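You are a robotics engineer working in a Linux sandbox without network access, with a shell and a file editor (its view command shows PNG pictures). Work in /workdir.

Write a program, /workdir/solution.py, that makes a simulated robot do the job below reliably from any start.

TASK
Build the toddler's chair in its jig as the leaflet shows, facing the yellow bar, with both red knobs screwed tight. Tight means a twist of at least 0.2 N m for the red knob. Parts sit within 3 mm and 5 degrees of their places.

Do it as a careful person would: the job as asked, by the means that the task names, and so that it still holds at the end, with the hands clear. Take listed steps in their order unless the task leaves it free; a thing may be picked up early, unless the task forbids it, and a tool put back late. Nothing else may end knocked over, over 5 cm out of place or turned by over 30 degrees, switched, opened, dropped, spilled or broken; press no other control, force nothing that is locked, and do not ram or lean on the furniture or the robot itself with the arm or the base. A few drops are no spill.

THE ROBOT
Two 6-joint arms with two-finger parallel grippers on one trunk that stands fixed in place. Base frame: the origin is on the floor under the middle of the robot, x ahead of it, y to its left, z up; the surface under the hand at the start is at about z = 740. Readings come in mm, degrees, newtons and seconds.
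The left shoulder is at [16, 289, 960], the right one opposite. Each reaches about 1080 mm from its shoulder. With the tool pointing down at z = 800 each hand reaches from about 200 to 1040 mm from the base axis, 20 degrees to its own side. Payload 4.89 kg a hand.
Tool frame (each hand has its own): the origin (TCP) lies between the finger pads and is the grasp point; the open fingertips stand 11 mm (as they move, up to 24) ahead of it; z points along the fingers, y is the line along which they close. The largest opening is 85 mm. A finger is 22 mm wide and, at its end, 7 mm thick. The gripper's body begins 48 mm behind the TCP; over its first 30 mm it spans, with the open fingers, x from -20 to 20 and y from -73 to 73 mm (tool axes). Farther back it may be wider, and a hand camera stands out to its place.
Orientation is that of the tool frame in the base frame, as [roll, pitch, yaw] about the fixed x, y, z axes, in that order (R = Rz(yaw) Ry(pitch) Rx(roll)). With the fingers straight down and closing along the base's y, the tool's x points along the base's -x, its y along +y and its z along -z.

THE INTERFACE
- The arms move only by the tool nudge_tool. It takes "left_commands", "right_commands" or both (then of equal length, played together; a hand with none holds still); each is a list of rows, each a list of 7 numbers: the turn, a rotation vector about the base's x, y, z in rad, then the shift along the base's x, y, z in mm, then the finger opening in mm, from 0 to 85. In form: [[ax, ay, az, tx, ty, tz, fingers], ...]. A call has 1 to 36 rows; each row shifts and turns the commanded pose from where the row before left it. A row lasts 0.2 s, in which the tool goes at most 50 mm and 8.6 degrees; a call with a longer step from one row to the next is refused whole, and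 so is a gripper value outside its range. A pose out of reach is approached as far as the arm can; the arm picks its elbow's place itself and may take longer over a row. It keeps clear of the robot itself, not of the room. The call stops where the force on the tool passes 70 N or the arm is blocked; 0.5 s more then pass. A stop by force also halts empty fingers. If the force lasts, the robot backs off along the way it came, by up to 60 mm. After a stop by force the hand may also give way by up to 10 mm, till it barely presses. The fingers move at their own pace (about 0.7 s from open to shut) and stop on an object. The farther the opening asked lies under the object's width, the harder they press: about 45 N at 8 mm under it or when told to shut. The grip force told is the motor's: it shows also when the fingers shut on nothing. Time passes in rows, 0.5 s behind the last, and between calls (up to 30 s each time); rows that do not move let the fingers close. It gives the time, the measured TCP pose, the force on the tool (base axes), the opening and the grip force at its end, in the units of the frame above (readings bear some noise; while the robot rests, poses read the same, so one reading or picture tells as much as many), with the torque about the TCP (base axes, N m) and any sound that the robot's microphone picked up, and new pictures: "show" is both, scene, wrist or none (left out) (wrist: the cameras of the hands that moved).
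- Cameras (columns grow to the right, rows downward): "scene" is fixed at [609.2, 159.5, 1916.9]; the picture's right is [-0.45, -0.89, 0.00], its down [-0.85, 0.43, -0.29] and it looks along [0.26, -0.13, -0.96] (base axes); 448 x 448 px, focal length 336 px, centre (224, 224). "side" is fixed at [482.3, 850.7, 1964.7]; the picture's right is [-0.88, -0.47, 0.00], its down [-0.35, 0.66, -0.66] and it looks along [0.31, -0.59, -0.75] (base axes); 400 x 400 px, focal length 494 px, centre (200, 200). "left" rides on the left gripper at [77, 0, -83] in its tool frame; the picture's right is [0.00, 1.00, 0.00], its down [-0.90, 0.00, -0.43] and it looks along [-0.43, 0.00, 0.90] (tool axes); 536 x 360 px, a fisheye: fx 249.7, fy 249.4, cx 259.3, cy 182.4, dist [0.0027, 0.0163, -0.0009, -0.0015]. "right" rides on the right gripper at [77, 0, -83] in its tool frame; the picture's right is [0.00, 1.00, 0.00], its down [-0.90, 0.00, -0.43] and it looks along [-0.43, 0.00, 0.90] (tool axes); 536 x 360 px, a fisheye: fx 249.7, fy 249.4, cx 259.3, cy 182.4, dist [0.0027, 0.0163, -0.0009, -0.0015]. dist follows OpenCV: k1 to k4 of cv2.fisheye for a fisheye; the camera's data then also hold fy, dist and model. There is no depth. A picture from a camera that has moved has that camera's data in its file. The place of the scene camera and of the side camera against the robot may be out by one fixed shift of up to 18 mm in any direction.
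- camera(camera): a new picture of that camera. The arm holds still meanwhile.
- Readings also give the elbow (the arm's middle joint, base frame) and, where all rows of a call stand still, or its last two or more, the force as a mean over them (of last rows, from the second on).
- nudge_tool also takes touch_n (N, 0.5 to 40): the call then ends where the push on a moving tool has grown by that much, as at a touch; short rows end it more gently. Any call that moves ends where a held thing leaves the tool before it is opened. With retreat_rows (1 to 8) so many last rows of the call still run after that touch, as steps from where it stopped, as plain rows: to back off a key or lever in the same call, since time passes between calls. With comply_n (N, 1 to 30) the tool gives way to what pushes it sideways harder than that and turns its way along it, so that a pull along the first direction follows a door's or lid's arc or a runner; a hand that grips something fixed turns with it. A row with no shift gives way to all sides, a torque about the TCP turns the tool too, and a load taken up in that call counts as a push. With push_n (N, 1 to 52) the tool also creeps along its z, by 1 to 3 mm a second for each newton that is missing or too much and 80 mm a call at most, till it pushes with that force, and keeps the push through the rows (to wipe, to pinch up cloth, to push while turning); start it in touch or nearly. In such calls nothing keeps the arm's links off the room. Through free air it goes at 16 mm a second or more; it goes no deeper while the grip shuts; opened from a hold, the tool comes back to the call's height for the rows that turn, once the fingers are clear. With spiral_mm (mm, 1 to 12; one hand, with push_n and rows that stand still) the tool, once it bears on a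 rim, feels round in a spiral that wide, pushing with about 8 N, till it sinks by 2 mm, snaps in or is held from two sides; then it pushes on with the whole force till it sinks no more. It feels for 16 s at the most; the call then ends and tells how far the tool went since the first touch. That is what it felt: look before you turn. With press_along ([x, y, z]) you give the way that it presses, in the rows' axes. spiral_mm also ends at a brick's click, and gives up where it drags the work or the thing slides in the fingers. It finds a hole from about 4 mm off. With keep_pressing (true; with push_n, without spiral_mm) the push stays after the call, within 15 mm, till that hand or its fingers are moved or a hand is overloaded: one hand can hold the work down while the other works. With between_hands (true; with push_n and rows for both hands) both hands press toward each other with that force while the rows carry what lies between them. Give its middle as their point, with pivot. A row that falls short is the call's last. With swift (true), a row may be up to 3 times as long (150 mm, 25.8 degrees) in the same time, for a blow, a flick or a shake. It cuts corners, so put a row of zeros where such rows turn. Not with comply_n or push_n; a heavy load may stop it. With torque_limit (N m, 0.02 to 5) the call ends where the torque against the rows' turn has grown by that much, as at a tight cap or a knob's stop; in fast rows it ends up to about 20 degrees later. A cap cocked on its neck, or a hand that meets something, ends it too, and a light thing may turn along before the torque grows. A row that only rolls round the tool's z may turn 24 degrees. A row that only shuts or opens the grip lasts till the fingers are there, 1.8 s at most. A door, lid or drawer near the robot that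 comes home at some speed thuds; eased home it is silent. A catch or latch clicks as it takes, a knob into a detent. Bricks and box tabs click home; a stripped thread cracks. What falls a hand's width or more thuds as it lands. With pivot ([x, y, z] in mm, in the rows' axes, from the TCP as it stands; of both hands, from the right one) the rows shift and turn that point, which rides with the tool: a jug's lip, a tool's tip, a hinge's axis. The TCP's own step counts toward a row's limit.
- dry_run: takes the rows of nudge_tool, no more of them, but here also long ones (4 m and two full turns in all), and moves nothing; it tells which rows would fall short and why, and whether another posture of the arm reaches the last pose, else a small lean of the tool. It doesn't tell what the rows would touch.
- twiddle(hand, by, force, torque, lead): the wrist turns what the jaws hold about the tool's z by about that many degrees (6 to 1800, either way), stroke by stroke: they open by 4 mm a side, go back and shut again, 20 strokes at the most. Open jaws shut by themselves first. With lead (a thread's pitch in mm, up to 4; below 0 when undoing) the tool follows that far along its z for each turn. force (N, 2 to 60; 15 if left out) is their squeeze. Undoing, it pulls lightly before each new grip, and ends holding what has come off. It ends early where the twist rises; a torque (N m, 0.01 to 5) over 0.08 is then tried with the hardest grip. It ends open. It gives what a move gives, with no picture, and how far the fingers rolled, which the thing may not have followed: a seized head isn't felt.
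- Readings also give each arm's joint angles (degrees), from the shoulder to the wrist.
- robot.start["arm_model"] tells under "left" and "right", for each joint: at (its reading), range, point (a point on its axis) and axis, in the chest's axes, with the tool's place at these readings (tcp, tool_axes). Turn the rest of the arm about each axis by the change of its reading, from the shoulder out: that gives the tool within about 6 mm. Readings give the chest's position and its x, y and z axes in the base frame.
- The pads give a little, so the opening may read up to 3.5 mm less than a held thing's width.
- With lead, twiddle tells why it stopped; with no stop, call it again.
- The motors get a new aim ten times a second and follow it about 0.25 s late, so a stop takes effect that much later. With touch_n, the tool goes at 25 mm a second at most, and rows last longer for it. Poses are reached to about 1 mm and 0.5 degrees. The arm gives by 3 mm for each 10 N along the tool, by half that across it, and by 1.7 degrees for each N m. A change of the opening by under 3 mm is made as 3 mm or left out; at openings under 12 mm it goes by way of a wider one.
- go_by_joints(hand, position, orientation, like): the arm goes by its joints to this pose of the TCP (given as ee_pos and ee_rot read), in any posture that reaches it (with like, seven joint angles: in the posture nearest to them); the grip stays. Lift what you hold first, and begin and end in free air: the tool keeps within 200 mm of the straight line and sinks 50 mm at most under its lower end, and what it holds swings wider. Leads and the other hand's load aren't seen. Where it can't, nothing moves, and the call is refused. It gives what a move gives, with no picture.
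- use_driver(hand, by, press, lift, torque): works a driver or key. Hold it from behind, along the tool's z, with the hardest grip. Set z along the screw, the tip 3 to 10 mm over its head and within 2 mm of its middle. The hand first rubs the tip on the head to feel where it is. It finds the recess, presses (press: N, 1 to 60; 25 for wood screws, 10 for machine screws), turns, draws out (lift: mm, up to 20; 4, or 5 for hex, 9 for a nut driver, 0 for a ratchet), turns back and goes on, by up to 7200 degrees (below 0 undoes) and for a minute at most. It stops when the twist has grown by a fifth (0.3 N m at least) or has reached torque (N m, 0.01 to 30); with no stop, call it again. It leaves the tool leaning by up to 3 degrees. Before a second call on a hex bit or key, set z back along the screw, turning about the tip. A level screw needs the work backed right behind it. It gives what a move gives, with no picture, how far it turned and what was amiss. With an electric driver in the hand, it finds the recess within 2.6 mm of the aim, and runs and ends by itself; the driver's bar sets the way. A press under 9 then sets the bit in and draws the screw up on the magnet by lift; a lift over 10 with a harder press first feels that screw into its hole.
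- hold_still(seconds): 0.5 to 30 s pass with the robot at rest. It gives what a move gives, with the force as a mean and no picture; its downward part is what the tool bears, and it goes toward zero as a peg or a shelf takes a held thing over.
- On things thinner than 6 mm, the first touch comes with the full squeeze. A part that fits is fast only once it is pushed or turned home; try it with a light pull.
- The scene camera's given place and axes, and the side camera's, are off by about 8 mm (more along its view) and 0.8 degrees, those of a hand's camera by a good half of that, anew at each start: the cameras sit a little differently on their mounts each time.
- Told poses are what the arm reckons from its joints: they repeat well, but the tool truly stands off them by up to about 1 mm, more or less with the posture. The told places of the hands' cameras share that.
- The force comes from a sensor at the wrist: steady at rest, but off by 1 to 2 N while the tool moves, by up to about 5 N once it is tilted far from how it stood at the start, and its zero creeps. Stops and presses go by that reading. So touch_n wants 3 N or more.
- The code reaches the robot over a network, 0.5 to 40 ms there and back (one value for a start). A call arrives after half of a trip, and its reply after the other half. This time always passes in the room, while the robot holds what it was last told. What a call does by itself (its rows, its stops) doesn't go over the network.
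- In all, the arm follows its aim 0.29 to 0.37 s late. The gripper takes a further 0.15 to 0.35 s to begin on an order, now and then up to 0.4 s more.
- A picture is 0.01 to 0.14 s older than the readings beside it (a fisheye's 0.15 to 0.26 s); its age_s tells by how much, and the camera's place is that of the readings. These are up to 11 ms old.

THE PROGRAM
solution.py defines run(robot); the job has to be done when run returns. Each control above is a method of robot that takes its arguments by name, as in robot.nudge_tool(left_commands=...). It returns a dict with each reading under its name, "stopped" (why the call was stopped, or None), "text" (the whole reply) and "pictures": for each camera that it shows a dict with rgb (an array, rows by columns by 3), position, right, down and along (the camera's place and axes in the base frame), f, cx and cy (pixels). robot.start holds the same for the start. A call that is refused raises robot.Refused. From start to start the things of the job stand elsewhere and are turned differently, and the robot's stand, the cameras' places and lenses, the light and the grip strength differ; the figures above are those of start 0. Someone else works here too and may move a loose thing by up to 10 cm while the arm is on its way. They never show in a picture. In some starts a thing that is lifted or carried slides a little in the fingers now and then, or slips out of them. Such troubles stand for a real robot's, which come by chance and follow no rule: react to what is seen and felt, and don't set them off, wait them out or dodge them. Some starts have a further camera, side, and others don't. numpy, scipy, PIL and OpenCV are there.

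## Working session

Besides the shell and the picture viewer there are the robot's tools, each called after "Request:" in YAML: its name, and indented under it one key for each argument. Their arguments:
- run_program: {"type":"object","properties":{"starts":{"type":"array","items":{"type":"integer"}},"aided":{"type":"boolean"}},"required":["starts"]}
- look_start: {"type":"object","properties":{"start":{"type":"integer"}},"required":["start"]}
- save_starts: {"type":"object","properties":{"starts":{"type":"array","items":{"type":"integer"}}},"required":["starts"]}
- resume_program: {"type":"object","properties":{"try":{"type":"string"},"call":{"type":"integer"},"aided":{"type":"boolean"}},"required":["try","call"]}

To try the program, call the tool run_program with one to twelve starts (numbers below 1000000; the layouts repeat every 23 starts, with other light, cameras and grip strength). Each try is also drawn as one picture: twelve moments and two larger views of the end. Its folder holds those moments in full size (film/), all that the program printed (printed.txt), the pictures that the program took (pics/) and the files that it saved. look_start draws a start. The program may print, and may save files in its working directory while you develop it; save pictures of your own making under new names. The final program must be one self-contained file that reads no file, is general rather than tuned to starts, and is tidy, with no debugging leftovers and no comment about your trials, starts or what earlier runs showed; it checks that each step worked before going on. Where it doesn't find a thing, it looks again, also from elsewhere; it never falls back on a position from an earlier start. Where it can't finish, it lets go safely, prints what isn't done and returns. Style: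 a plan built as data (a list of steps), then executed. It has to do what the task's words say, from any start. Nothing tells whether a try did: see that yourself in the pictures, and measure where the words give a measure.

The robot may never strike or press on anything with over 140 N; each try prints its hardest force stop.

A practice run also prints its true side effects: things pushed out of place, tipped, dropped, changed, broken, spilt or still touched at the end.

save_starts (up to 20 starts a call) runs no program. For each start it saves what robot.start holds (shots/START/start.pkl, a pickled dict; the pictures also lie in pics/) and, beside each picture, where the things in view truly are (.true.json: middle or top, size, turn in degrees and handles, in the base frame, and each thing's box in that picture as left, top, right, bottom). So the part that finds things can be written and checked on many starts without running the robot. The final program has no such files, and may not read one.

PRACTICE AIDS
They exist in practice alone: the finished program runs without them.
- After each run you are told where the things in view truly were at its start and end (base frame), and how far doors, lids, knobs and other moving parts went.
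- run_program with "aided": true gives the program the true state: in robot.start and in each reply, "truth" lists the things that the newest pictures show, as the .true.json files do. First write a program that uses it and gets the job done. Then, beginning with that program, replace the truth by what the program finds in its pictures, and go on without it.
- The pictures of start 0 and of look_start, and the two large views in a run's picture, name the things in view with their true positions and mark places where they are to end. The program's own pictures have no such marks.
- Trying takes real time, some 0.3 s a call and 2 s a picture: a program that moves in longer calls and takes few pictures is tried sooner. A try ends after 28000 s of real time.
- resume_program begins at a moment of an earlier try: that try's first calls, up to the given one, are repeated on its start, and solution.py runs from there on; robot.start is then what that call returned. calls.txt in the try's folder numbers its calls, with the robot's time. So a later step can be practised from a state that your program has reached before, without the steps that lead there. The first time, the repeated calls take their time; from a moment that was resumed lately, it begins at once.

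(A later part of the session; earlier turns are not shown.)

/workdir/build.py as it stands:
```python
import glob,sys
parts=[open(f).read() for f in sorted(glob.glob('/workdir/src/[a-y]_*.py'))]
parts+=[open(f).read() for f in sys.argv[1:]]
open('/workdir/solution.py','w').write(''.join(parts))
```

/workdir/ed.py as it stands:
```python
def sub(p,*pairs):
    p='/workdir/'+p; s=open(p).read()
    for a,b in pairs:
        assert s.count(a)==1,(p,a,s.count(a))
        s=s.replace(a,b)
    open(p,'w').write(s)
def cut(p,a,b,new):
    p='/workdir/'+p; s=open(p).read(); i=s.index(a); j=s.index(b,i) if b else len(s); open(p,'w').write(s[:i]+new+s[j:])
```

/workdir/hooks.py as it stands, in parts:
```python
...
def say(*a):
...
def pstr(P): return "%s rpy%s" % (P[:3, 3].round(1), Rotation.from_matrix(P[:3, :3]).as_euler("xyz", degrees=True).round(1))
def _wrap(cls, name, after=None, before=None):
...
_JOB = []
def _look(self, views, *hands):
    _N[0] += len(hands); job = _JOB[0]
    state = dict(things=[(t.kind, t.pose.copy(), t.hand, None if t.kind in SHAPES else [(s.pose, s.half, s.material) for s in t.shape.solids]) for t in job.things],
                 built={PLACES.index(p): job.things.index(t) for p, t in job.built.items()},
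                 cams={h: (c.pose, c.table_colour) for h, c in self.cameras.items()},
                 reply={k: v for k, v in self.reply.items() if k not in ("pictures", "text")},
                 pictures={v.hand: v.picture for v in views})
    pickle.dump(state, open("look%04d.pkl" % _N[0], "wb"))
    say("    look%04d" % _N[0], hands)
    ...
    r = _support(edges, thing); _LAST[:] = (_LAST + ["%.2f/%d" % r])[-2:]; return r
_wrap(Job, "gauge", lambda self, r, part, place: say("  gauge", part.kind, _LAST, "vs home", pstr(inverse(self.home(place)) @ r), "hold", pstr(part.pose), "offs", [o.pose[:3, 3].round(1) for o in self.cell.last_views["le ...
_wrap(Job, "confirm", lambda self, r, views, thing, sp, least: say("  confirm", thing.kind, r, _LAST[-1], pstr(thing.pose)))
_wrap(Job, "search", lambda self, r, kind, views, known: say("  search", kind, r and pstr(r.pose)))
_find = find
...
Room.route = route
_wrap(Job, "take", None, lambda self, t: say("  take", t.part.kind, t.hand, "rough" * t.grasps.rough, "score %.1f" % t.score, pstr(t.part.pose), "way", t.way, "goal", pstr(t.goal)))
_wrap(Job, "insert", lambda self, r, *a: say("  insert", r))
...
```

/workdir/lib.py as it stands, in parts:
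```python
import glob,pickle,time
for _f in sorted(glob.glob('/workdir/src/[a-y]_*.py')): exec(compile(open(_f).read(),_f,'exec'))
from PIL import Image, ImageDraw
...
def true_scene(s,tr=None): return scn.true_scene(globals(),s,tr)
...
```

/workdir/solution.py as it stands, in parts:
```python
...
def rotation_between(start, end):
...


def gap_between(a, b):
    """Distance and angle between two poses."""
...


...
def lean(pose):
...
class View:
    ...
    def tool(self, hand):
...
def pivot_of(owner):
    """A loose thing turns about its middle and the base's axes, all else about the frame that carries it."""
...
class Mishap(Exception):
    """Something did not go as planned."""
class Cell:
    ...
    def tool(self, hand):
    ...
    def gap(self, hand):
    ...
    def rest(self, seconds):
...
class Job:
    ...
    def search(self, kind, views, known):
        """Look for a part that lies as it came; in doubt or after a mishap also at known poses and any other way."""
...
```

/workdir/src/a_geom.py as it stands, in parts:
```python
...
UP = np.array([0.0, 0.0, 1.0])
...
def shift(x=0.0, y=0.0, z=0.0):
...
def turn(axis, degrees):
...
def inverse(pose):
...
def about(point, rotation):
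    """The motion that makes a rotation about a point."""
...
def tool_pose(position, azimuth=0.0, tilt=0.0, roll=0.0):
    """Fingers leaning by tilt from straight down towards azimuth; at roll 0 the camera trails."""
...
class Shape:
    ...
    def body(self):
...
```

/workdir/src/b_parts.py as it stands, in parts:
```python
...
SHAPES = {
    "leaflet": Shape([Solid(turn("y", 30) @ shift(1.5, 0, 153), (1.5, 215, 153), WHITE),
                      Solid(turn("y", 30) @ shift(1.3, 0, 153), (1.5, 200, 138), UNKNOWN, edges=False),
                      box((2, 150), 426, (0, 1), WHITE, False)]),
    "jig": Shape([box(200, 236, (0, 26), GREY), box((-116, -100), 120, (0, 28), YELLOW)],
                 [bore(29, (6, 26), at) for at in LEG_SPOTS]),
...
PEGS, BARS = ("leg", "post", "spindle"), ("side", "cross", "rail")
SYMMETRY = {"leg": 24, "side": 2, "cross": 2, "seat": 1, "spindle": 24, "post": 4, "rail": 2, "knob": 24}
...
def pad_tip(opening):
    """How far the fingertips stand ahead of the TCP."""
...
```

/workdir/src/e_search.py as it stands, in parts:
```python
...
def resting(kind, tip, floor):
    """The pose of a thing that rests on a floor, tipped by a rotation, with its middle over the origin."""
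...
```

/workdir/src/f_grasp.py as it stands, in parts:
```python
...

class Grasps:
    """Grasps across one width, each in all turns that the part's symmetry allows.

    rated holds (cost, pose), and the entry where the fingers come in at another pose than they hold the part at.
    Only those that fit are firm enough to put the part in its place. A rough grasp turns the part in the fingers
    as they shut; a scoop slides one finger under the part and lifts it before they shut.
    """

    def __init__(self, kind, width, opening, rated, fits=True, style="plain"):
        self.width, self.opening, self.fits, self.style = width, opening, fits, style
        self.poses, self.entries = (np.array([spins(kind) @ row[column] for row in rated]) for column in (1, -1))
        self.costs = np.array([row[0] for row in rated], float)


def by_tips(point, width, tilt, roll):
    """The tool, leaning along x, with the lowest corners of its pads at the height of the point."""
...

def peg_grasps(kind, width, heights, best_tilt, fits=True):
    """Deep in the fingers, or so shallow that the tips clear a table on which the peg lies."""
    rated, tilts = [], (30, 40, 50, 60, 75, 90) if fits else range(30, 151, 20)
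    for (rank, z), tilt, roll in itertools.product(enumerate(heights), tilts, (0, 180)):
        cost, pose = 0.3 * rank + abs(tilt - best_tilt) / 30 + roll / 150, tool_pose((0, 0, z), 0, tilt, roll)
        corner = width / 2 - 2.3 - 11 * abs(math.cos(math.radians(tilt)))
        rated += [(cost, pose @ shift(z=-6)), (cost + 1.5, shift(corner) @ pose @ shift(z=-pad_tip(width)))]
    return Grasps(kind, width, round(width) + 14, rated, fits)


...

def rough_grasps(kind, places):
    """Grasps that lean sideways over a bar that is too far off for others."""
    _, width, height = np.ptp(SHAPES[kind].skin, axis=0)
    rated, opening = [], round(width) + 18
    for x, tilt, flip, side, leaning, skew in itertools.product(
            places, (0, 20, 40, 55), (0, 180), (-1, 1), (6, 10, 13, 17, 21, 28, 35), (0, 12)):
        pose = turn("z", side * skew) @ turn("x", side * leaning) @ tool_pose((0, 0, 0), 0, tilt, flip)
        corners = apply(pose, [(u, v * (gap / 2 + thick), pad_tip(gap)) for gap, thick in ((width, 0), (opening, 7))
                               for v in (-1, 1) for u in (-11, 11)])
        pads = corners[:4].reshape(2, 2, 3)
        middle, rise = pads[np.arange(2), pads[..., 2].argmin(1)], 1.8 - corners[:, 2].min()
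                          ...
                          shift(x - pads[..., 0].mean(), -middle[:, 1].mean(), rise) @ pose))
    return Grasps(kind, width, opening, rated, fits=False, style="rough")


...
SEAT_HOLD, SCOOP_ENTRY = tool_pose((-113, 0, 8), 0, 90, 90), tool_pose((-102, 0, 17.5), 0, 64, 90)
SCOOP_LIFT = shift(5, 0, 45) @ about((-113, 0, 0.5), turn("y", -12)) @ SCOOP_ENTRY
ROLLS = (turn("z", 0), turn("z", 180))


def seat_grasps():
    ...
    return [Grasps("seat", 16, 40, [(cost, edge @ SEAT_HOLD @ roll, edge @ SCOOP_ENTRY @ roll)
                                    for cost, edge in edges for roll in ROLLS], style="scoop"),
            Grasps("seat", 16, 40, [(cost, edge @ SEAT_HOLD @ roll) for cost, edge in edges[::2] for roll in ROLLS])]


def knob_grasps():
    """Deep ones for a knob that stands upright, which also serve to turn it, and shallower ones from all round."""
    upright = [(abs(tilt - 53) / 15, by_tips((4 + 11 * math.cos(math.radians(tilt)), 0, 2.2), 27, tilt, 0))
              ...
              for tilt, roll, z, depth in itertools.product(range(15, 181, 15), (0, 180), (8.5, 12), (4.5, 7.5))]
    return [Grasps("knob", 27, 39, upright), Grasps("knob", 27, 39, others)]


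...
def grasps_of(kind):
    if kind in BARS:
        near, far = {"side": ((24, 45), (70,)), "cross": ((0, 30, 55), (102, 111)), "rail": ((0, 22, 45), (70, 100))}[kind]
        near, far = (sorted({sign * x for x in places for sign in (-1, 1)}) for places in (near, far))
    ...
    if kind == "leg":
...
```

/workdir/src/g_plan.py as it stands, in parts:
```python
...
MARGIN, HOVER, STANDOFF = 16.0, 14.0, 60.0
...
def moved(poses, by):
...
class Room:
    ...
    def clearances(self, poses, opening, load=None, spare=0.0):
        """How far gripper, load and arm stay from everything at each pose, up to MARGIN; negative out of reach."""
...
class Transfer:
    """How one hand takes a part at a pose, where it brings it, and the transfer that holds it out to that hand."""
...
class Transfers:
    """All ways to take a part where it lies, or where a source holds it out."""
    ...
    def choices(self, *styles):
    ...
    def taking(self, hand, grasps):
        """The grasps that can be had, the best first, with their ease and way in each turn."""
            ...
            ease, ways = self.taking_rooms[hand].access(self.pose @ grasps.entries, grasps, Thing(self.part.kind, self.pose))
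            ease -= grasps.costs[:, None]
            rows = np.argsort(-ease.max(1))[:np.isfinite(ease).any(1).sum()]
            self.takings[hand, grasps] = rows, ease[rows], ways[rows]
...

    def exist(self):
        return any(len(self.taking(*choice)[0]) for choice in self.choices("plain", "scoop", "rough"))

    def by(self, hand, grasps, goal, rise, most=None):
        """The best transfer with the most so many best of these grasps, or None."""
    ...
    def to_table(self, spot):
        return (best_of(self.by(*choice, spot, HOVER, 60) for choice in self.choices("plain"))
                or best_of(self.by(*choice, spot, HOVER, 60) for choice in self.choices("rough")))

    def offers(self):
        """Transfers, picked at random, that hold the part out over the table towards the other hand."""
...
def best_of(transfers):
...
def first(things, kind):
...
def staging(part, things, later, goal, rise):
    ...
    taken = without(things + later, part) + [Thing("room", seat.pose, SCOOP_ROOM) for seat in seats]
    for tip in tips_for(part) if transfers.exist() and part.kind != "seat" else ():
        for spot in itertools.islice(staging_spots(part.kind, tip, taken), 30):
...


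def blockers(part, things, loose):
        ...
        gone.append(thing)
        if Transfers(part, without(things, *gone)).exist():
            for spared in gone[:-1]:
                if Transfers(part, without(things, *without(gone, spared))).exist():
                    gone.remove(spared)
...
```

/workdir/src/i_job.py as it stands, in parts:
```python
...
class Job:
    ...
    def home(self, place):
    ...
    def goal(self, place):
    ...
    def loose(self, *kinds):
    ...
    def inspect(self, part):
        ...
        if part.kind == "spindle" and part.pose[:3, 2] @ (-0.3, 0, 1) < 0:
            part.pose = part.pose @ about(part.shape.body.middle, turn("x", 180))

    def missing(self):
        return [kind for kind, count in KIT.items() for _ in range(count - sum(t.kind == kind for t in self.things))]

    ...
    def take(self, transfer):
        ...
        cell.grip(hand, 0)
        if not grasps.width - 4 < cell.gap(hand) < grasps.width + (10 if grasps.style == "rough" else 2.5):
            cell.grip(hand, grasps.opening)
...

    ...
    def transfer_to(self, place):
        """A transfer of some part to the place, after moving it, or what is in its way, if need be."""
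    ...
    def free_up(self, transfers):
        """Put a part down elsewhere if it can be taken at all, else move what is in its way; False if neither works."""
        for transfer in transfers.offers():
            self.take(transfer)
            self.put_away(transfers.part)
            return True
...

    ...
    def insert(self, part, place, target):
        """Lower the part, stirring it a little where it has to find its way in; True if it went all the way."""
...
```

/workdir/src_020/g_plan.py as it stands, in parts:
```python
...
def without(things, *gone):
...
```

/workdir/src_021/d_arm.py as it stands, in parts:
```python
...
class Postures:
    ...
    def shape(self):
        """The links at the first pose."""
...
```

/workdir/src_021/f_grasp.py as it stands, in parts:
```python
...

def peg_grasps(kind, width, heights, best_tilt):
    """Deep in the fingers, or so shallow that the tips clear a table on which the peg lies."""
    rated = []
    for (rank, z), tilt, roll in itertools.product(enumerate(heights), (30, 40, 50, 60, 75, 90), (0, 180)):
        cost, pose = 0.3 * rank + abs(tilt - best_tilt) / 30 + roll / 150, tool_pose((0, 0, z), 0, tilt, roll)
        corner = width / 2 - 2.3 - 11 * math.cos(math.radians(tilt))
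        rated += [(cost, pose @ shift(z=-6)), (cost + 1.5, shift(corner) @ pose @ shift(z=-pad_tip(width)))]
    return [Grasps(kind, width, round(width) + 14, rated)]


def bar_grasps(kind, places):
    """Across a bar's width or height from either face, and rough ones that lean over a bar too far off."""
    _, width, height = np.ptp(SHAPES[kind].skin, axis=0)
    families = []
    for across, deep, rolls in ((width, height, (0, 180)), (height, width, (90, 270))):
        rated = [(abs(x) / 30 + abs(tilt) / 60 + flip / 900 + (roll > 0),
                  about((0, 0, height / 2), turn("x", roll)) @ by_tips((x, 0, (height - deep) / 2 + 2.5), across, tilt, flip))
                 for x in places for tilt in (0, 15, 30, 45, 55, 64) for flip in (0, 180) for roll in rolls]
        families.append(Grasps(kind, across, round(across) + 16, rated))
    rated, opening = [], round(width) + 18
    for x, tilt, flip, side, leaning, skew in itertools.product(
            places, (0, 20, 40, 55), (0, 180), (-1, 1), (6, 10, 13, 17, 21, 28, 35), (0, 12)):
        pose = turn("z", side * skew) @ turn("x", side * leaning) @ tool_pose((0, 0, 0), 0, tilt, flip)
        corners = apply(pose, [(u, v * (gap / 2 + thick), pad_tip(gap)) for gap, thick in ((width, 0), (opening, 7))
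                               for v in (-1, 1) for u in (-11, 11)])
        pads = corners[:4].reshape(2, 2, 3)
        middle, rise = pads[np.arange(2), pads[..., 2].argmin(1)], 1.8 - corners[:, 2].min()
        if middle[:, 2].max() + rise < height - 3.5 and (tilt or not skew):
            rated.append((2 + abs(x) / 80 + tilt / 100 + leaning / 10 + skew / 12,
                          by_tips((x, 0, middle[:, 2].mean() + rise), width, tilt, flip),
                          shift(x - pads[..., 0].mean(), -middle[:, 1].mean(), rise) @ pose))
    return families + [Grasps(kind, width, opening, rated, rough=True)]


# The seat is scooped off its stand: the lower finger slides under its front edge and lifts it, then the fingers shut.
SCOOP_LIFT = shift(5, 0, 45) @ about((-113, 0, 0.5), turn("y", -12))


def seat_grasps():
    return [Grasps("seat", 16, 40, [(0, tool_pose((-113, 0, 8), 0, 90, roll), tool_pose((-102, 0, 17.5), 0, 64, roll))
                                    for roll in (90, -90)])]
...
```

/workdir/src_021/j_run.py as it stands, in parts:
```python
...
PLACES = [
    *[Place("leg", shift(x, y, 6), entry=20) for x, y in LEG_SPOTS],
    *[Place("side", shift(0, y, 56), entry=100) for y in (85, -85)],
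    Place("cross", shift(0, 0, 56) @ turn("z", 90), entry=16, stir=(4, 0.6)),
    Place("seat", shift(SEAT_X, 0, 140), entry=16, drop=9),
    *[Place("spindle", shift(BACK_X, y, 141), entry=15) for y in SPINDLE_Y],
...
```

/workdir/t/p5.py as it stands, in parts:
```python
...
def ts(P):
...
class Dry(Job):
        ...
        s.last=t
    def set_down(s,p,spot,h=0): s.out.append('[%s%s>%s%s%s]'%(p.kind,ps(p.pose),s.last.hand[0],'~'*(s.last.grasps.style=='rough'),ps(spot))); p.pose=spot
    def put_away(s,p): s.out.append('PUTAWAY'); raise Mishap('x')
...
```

```bash
cd /workdir && cat > /tmp/e3.py <<'E'
import sys; sys.path.insert(0,'/workdir')
from ed import *
cut('src/f_grasp.py','def peg_grasps','def rough_grasps','''def peg_grasps(kind, width, heights, best_tilt):
    """Near its top: deep in the fingers, or so shallow that the tips clear a table on which the peg lies."""
    rated = []
    for (rank, z), tilt, roll in itertools.product(enumerate(heights), (30, 40, 50, 60, 75, 90), (0, 180)):
        cost, pose = 0.3 * rank + abs(tilt - best_tilt) / 30 + roll / 150, tool_pose((0, 0, z), 0, tilt, roll)
        corner = width / 2 - 2.3 - 11 * math.cos(math.radians(tilt))
        rated += [(cost, pose @ shift(z=-6)), (cost + 1.5, shift(corner) @ pose @ shift(z=-pad_tip(width)))]
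    return Grasps(kind, width, round(width) + 14, rated)


def lying_grasps(kind, width, floors, places, fits=False, skews=(0,)):
    """From above, across a long part that lies on one of the floors: poses under its middle with x along it."""
    rated = [(abs(x) / 30 + abs(tilt) / 60 + flip / 900 + abs(skew) / 20 + (kind in BARS and floor[2, 2] < 0.5),
              floor @ shift(x) @ hold, floor @ shift(x) @ turn("z", skew) @ hold)
             for floor, x, skew, flip in itertools.product(floors, places, skews, (0, 180))
             for tilt in ((40, 52) if skew else (0, 15, 30, 45, 55, 64))
             for hold in [by_tips((0, 0, 2.5), width, tilt, flip)]]
    if any(skews):
        return Grasps(kind, width, 80, rated, style="skewed")
    return Grasps(kind, width, round(width) + (16 if kind in BARS else 14), rated, fits)


def bar_grasps(kind, near, far):
    """Across a bar's width or its height, from either face, at places near its middle and far from it."""
    _, width, height = np.ptp(SHAPES[kind].skin, axis=0)
    near, far = (sorted({sign * x for x in places for sign in (-1, 1)}) for places in (near, far))
    families = [rough_grasps(kind, near + far)]
    for across, deep, rolls in ((width, height, (0, 180)), (height, width, (90, 270))):
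        floors = [shift(z=height / 2) @ turn("x", roll) @ shift(z=-deep / 2) for roll in rolls]
        families += [lying_grasps(kind, across, floors, near, fits=True), lying_grasps(kind, across, floors, far),
                     lying_grasps(kind, across, floors, near, skews=SKEWS)]
    return families


def fallen_peg_grasps(kind, width, middle, places):
    floors = [shift(width / 2, 0, middle) @ turn("y", -90) @ roll for roll in ROLLS]
    return [lying_grasps(kind, width, floors, places), lying_grasps(kind, width, floors, places[:3], skews=SKEWS)]


''')
sub('src/f_grasp.py',('''ROLLS = (turn("z", 0), turn("z", 180))
''',''),
('''class Grasps:''','''ROLLS, SKEWS = (turn("z", 0), turn("z", 180)), (-32, -18, 18, 32)


class Grasps:'''),
('''    Only those that fit are firm enough to put the part in its place. A rough grasp turns the part in the fingers
    as they shut; a scoop slides one finger under the part and lifts it before they shut.
''','''    Only those that fit are firm enough to put the part in its place. Rough and skewed grasps reach farther, and turn
    the part as the fingers shut; a scoop slides one finger under the part and lifts it before they shut.
'''),
('rated, fits=True, style="plain"','rated, fits=False, style="plain"'),
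('round(width) + 14, rated)','round(width) + 14, rated, fits=True)'),
('rated, fits=False, style="rough"','rated, style="rough"'),
('for roll in ROLLS], style="scoop")','for roll in ROLLS], fits=True, style="scoop")'),
('''[(cost, edge @ SEAT_HOLD @ roll) for cost, edge in edges[::2] for roll in ROLLS])]''','''[(cost, edge @ SEAT_HOLD @ roll) for cost, edge in edges[::2] for roll in ROLLS], True)]'''),
('''    return [Grasps("knob", 27, 39, upright), Grasps("knob", 27, 39, others)]
''','''    askew = [(4, tool_pose((0, 0, 12), 0, tilt, roll) @ shift(z=3.5 - pad_tip(27)))
             for tilt, roll in itertools.product(range(15, 180, 15), range(0, 360, 15))]
    return [Grasps("knob", 27, 39, upright, fits=True), Grasps("knob", 27, 39, others, fits=True),
            Grasps("knob", 27, 48, askew, style="skewed")]
'''),
('"""Deep ones for a knob that stands upright, which also serve to turn it, and shallower ones from all round."""',
 '"""Deep ones for a knob that stands upright, which also serve to turn it; shallow ones from all round; any at all."""'))
cut('src/f_grasp.py','    if kind in BARS:\n        near, far',None,'''    return {"seat": seat_grasps, "knob": knob_grasps,
            "side": lambda: bar_grasps(kind, (24, 45), (70,)),
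            "cross": lambda: bar_grasps(kind, (0, 30, 55), (102, 111)),
            "rail": lambda: bar_grasps(kind, (0, 22, 45), (70, 100)),
            "leg": lambda: [peg_grasps(kind, 22, (116, 98), 40), *fallen_peg_grasps(kind, 22, 92, (0, 22, -22)),
                            *fallen_peg_grasps(kind, 28, 25, (0, 12, -12))[:1]],
            "post": lambda: [peg_grasps(kind, 22, (146, 128), 50), *fallen_peg_grasps(kind, 22, 90, (0, 28, -28, 56, -56))],
            "spindle": lambda: [peg_grasps(kind, 17.6, (112, 135), 50),
                                *fallen_peg_grasps(kind, 17.6, 90, (0, 28, -28, 55, -55))]}[kind]()
''')
sub('src/g_plan.py',('''            ease -= grasps.costs[:, None]
''','''            if grasps.style == "skewed" and self.part.kind != "knob":
                for index in zip(*np.nonzero(np.isfinite(ease))):
                    swung = moved(self.pose @ grasps.entries[index] @ inverse(grasps.poses[index]), 4 * UP)
                    if self.rooms[hand].solids.clearances(self.part.shape.body, swung[None], 2)[0] < 2:
                        ease[index] = -np.inf
            ease -= grasps.costs[:, None]
'''),
('self.choices("plain", "scoop", "rough"))','self.choices("plain", "scoop", "rough", "skewed"))'),
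('''        return (best_of(self.by(*choice, spot, HOVER, 60) for choice in self.choices("plain"))
                or best_of(self.by(*choice, spot, HOVER, 60) for choice in self.choices("rough")))
''','''        """The best transfer to a spot on the table by the surest style of grasp that allows one, or None."""
        transfers = (best_of(self.by(*choice, spot, HOVER, 60) for choice in self.choices(style))
                     for style in ("plain", "rough", "skewed"))
        return next(filter(None, transfers), None)

    def easiest(self):
        """The easiest way to take the part, with no goal."""
        return best_of(Transfer(hand, self.part, self.pose, grasps, (rows[0], ease[0].argmax()), ways[0, ease[0].argmax()],
                                None, ease[0].max())
                       for hand, grasps in self.choices("plain", "scoop", "rough", "skewed")
                       for rows, ease, ways in [self.taking(hand, grasps)] if len(rows))
'''),
('''    def exist(self):
        return any(len(self.taking(*choice)[0]) for choice in self.choices("plain", "scoop", "rough", "skewed"))

''',''),
('if transfers.exist() and part.kind','if transfers.easiest() and part.kind'),
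('''        if Transfers(part, without(things, *gone)).exist():''','''        if Transfers(part, without(things, *gone)).easiest():'''),
('*without(gone, spared))).exist()','*without(gone, spared))).easiest()'))
sub('src/i_job.py',('''        for transfer in transfers.offers():
            self.take(transfer)
''','''        if transfers.easiest():
            self.take(transfers.easiest())
'''),
('(10 if grasps.style == "rough" else 2.5)','(10 if grasps.style in ("rough", "skewed") else 2.5)'),
('''            part.pose = part.pose @ about(part.shape.body.middle, turn("x", 180))
''','''            part.pose = part.pose @ about(part.shape.body.middle, turn("x", 180))
        if SYMMETRY[part.kind] > 4:
            part.pose = part.pose @ turn("z", -math.degrees(math.atan2(part.pose[2, 0], part.pose[2, 1])))
'''))
E
python /tmp/e3.py; sed -i "s/'~'\*(s.last.grasps.style=='rough')/{'rough':'~','skewed':'\/'}.get(s.last.grasps.style,'')/" t/p5.py
cat > t/p7.py <<'E'
from lib import *
import sys,cProfile,pstats
exec(open('t/p5.py').read().split("if __name__")[0])
for s,idx,ang,x,y,yaw in [(19,6,90,1026,137,-113),(21,13,180,999,-109,-87),(11,14,90,974,52,173),(20,9,90,1032-90,-237,-161),(21,9,90,1050,-150,0),(3,2,92,1060,-100,10),(3,14,139,1040,0,0),(19,4,180,727,-310,6)]:
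    j=Dry(true_scene(s))
    for place in PLACES[:idx]:
        p=j.loose(place.kind)[0]; p.pose=j.home(place); j.built[place]=p
    place=PLACES[idx]; ps_=j.loose(place.kind); part=ps_[0]; j.things=without(j.things,*ps_[1:]); jy=first(j.things,'jig').pose[1,3]
    part.pose=shift(x,jy+y)@turn('z',yaw)@resting(part.kind,turn('x',ang),740); t=time.time()
    pr=cProfile.Profile(); pr.enable()
    try:
        b=j.transfer_to(place); j.take(b); j.out.append('%s %.1f %s'%(b.hand[0],b.score,ts(b.goal@b.hold)))
    except Mishap as m: j.out.append('FAIL %s'%m)
    pr.disable()
    print(s,part.kind,ang,x,y,yaw,' '.join(j.out),'%.0fs'%(time.time()-t),flush=True)
pstats.Stats(pr).sort_stats('cumtime').print_stats(16)
E
timeout 570 ./py t/p7.py | cut -c1-150
```

```text
19 cross 90 1026 137 -113 [rail(1073,147,-69)>l~(623,50,-90)] PUTAWAY FAIL x 50s
21 rail 180 999 -109 -87 PUTAWAY FAIL x 35s
11 knob 90 974 52 173 [knob(972,39,173)>l/(653,-166,-120)] r 3.8 az59 t60 18s
20 spindle 90 942 -237 -161 FAIL no spindle can be had 25s
21 spindle 90 1050 -150 0 [spindle(1049,-10,0)>r/(662,-105,0)] r 4.2 az29 t50 11s
3 leg 92 1060 -100 10 FAIL no leg can be had 1s
3 knob 139 1040 0 0 FAIL no knob can be had 2s
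19 side 180 727 -310 6 HANDOVER r 3.6 az0 t54 66s
         15155095 function calls (15155016 primitive calls) in 66.079 seconds

   Ordered by: cumulative time
   List reduced from 233 to 16 due to restriction <16>

   ncalls  tottime  percall  cumtime  percall filename:lineno(function)
        1    0.000    0.000   66.086   66.086 /workdir/src/i_job.py:384(transfer_to)
  281/243    0.001    0.000   54.476    0.224 /workdir/src/g_plan.py:237(best_of)
  282/243    0.003    0.000   54.475    0.224 {built-in method builtins.max}
     1494    0.503    0.000   54.016    0.036 /workdir/src/g_plan.py:49(access)
     1278    0.056    0.000   53.172    0.042 /workdir/src/g_plan.py:183(by)
    32268    0.451    0.000   47.805    0.001 /workdir/src/g_plan.py:34(clearances)
    34717    8.121    0.000   47.407    0.001 /workdir/src/a_geom.py:251(clearances)
        7    0.000    0.000   45.745    6.535 {built-in method builtins.any}
        2    0.000    0.000   45.745   22.873 /workdir/src/i_job.py:390(<genexpr>)
        1    0.000    0.000   45.745   45.745 /workdir/src/i_job.py:369(stage)
        1    0.002    0.002   45.745   45.745 /workdir/src/g_plan.py:270(staging)
   148936   19.273    0.000   43.117    0.000 /workdir/src/a_geom.py:241(distances)
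       68    0.000    0.000   31.865    0.469 /workdir/src/g_plan.py:196(to_place)
      266    0.001    0.000   31.728    0.119 /workdir/src/g_plan.py:199(<genexpr>)
     1348    0.016    0.000   30.617    0.023 /workdir/src/g_plan.py:169(taking)
       90    0.000    0.000   21.457    0.238 /workdir/src/g_plan.py:201(to_table)
```

```bash
cd /workdir && cat > /tmp/e4.py <<'E'
import sys; sys.path.insert(0,'/workdir')
from ed import *
sub('hooks.py',
('''lambda self, r, part, place: say("  gauge", part.kind, _LAST, "vs home", pstr(inverse(self.home(place)) @ r), "hold", pstr(part.pose), "offs", [o.pose[:3, 3].round(1) for o in self.cell.last_views["left"].offsets.values()]))''',
 '''lambda self, r, part, marks: say("  gauge", part.kind, "%.2f" % _SHARE[0], "vs home", pstr(inverse(self.home(min((p for p in PLACES if p.kind == part.kind), key=lambda p: gap_between(self.home(p), r)[0]))) @ r), "hold", pstr(part.pose)))
_relocate = relocate; _SHARE = [0]
def relocate(views, thing, *a):
    before = thing.pose; _SHARE[0] = _relocate(views, thing, *a)
    if not thing.hand: say("  sight", thing.kind, "%.2f" % _SHARE[0], (thing.pose - before)[:3, 3].round(1), _truth(thing))
    return _SHARE[0]
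_NAMES = {'turned chair leg':'leg','bored side stretcher':'side','notched cross stretcher':'cross','bored chair seat':'seat','square back post':'post','round back spindle':'spindle','thick top rail':'rail','red knob':'knob'}
_TRUTH = []
def _truth(part):
    middle = pivot_of(part)[:3, 3]
    seen = [t for truth in _TRUTH[:-14:-1] for t in truth if _NAMES.get(t["name"]) == part.kind]
    if not seen: return "no truth"
    t = min(seen, key=lambda t: np.linalg.norm(t["centre"] - middle) // 15)
    return "true %s tilt %d err %s lean %d" % (t["centre"], t["tilt"], (middle - t["centre"]).round(0), lean(part.pose))
_wrap(Job, "inspect", lambda self, r, part: say("  INSPECTED", part.kind, part in self.things, pstr(part.pose), _truth(part)))
_wrap(Job, "put_away", None, lambda self, part: say("  put_away", part.kind))'''),
('''    _N[0] += len(hands); job = _JOB[0]
''','''    _N[0] += len(hands); job = _JOB[0]; _TRUTH.append(self.reply.get("truth", []))
'''),
('''say("  search", kind, r and pstr(r.pose))''','''say("  search", kind, r and pstr(r.pose), r and _truth(r))'''),
('''"rough" * t.grasps.rough,''','''t.grasps.style, "HANDOVER" * bool(t.source),'''),
('''"goal", pstr(t.goal)))''','''"goal", t.goal is not None and pstr(t.goal)))'''))
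open('/workdir/inject.py','w').write('''

# ---- drop injection ----
_ODDS = dict(leg=0.12, side=0.25, cross=0.35, seat=0.0, spindle=0.2, post=0.25, rail=0.35, knob=0.4)
_DUE, _RNG, _DROPS = [None], [], [0]
def _arm(self, r, t):
    if not _RNG: _RNG.append(np.random.default_rng(int(np.asarray(self.cell.robot.start["pictures"]["left"]["rgb"], np.int64).sum())))
    _DUE[0] = None
    if _RNG[0].random() < _ODDS[t.part.kind] * (0.3 if self.surveys > 1 and _DROPS[-1] == t.part.kind else 1) and _DROPS[0] < 4 and t.goal is not None and not t.source and t.goal[2, 3] < 1e9:
        _DUE[0] = _RNG[0].uniform(0.2, 9)
_wrap(Job, "take", _arm)
_wrap(Job, "release", None, lambda self, part: _DUE.__setitem__(0, None))
_plain_play = Cell.play
def _dropping(self, hand, poses, **options):
    load = _JOB[0].load(hand)
    if load and _DUE[0] is not None and not options:
        row = int(_DUE[0] / 0.2)
        _DUE[0] -= 0.2 * len(poses) + 0.5
        if _DUE[0] < 0.5:
            _DUE[0] = None; _DROPS[0] += 1; _DROPS.append(load.kind)
            row = min(max(row, 0), len(poses) - 1); chunk = list(poses[:row + 4]) + [poses[min(row + 3, len(poses) - 1)]] * 3
            wide = self.gap(hand) + 12
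            rows = [[*rotation_between(a, b).tolist(), *(b - a)[:3, 3].tolist(), float(wide if k >= row else 0)] for k, (a, b) in enumerate(zip([self.aims[hand], *chunk], chunk))]
            for k in range(0, len(rows), 36):
                self.reply = self.robot.nudge_tool(**{hand + "_commands": rows[k:k + 36]}); _N[0] += 1
            self.aims[hand] = self.tool(hand)
            say("DROP", load.kind, "from", pstr(self.tool(hand) @ load.pose), "jig", first(_JOB[0].things, "jig").pose[:2, 3].round())
            self.rest(1)
            _plain_play(self, hand, [self.aims[hand]])
            raise Mishap("the part slipped out of the fingers")
    return _plain_play(self, hand, poses, **options)
Cell.play = _dropping
''')
E
python /tmp/e4.py; python build.py hooks.py inject.py && python -c "
import pickle
s=pickle.load(open('shots/0/start.pkl','rb')); print(list(s), list(s['pictures']))" && python -m pyflakes solution.py 2>/dev/null | head; cp -r src src_023
```

```text
['stopped', 'text', 'time', 'left_ee_pos', 'left_ee_rot', 'left_contact_force', 'left_ft_torque', 'left_finger_gap', 'left_finger_force', 'left_joint angles', 'left_elbow', 'right_ee_pos', 'right_ee_rot', 'right_contact_force', 'right_ft_torque', 'right_finger_gap', 'right_finger_force', 'right_joint angles', 'right_elbow', 'chest position', 'chest axes', 'pictures', 'arm_model'] ['scene', 'right', 'left', 'side']
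```

```bash
cd /workdir && cat > lint.py <<'E'
import ast,builtins,symtable,sys,re
src=open('/workdir/solution.py').read(); tree=ast.parse(src)
top=symtable.symtable(src,'s','exec'); G={s.get_name() for s in top.get_symbols() if s.is_assigned() or s.is_imported() or s.is_namespace()}
def walk(t):
    for s in t.get_symbols():
        if s.is_global() and s.is_referenced() and s.get_name() not in G and not hasattr(builtins,s.get_name()): print('undefined',s.get_name(),t.get_name())
        if t.get_type()=='function' and s.is_local() and not s.is_referenced() and s.get_name() not in('_','self','.0') and not any(s.get_name() in [x.get_name() for x in c.get_symbols()] for c in t.get_children()): print('unused local',s.get_name(),t.get_name())
    for c in t.get_children(): walk(c)
walk(top)
defs={n.name for n in ast.walk(tree) if isinstance(n,ast.FunctionDef)}|{n.attr for n in ast.walk(tree) if isinstance(n,ast.Attribute) and isinstance(n.ctx,ast.Store)}
for n in ast.walk(tree):
    if isinstance(n,ast.Attribute) and isinstance(n.ctx,ast.Load) and n.attr not in defs and re.search(r'(self|cell|transfer|transfers|grasps|room|option|place|Job)$',ast.unparse(n.value)): print('attr?',ast.unparse(n))
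for g in sorted(G|defs):
    if len(re.findall(r'\b%s\b'%g,src))<2 and not g.startswith('_'): print('unused',g)
if len(sys.argv)>1:
    for i,l in enumerate(src.split('\n')):
        if len(l)>int(sys.argv[1]): print('long',i+1,len(l))
E
python build.py && python lint.py; python build.py hooks.py inject.py
```

```text
unused local gone without
unused local zs skin
unused local eye edge_samples
unused local spacing edge_samples
unused local holes __init__
unused local chosen edges_of
unused local things edges_of
unused local thing support
unused local spots table_colour
unused local floor lookalikes
unused local column genexpr
unused local deep bar_grasps
unused local middle fallen_peg_grasps
unused local other_opening __init__
unused local loads __init__
unused local styles choices
unused local rest staging_spots
unused local yaws staging_spots
unused local solids staging_spots
unused local tools arms
unused local kinds loose
unused local later is_exposed
unused local hand find_fixtures
unused local floors search
unused local core close_views
unused local screen close_views
unused local body marks
unused local home marks
unused local free watch
unused local own watch
```

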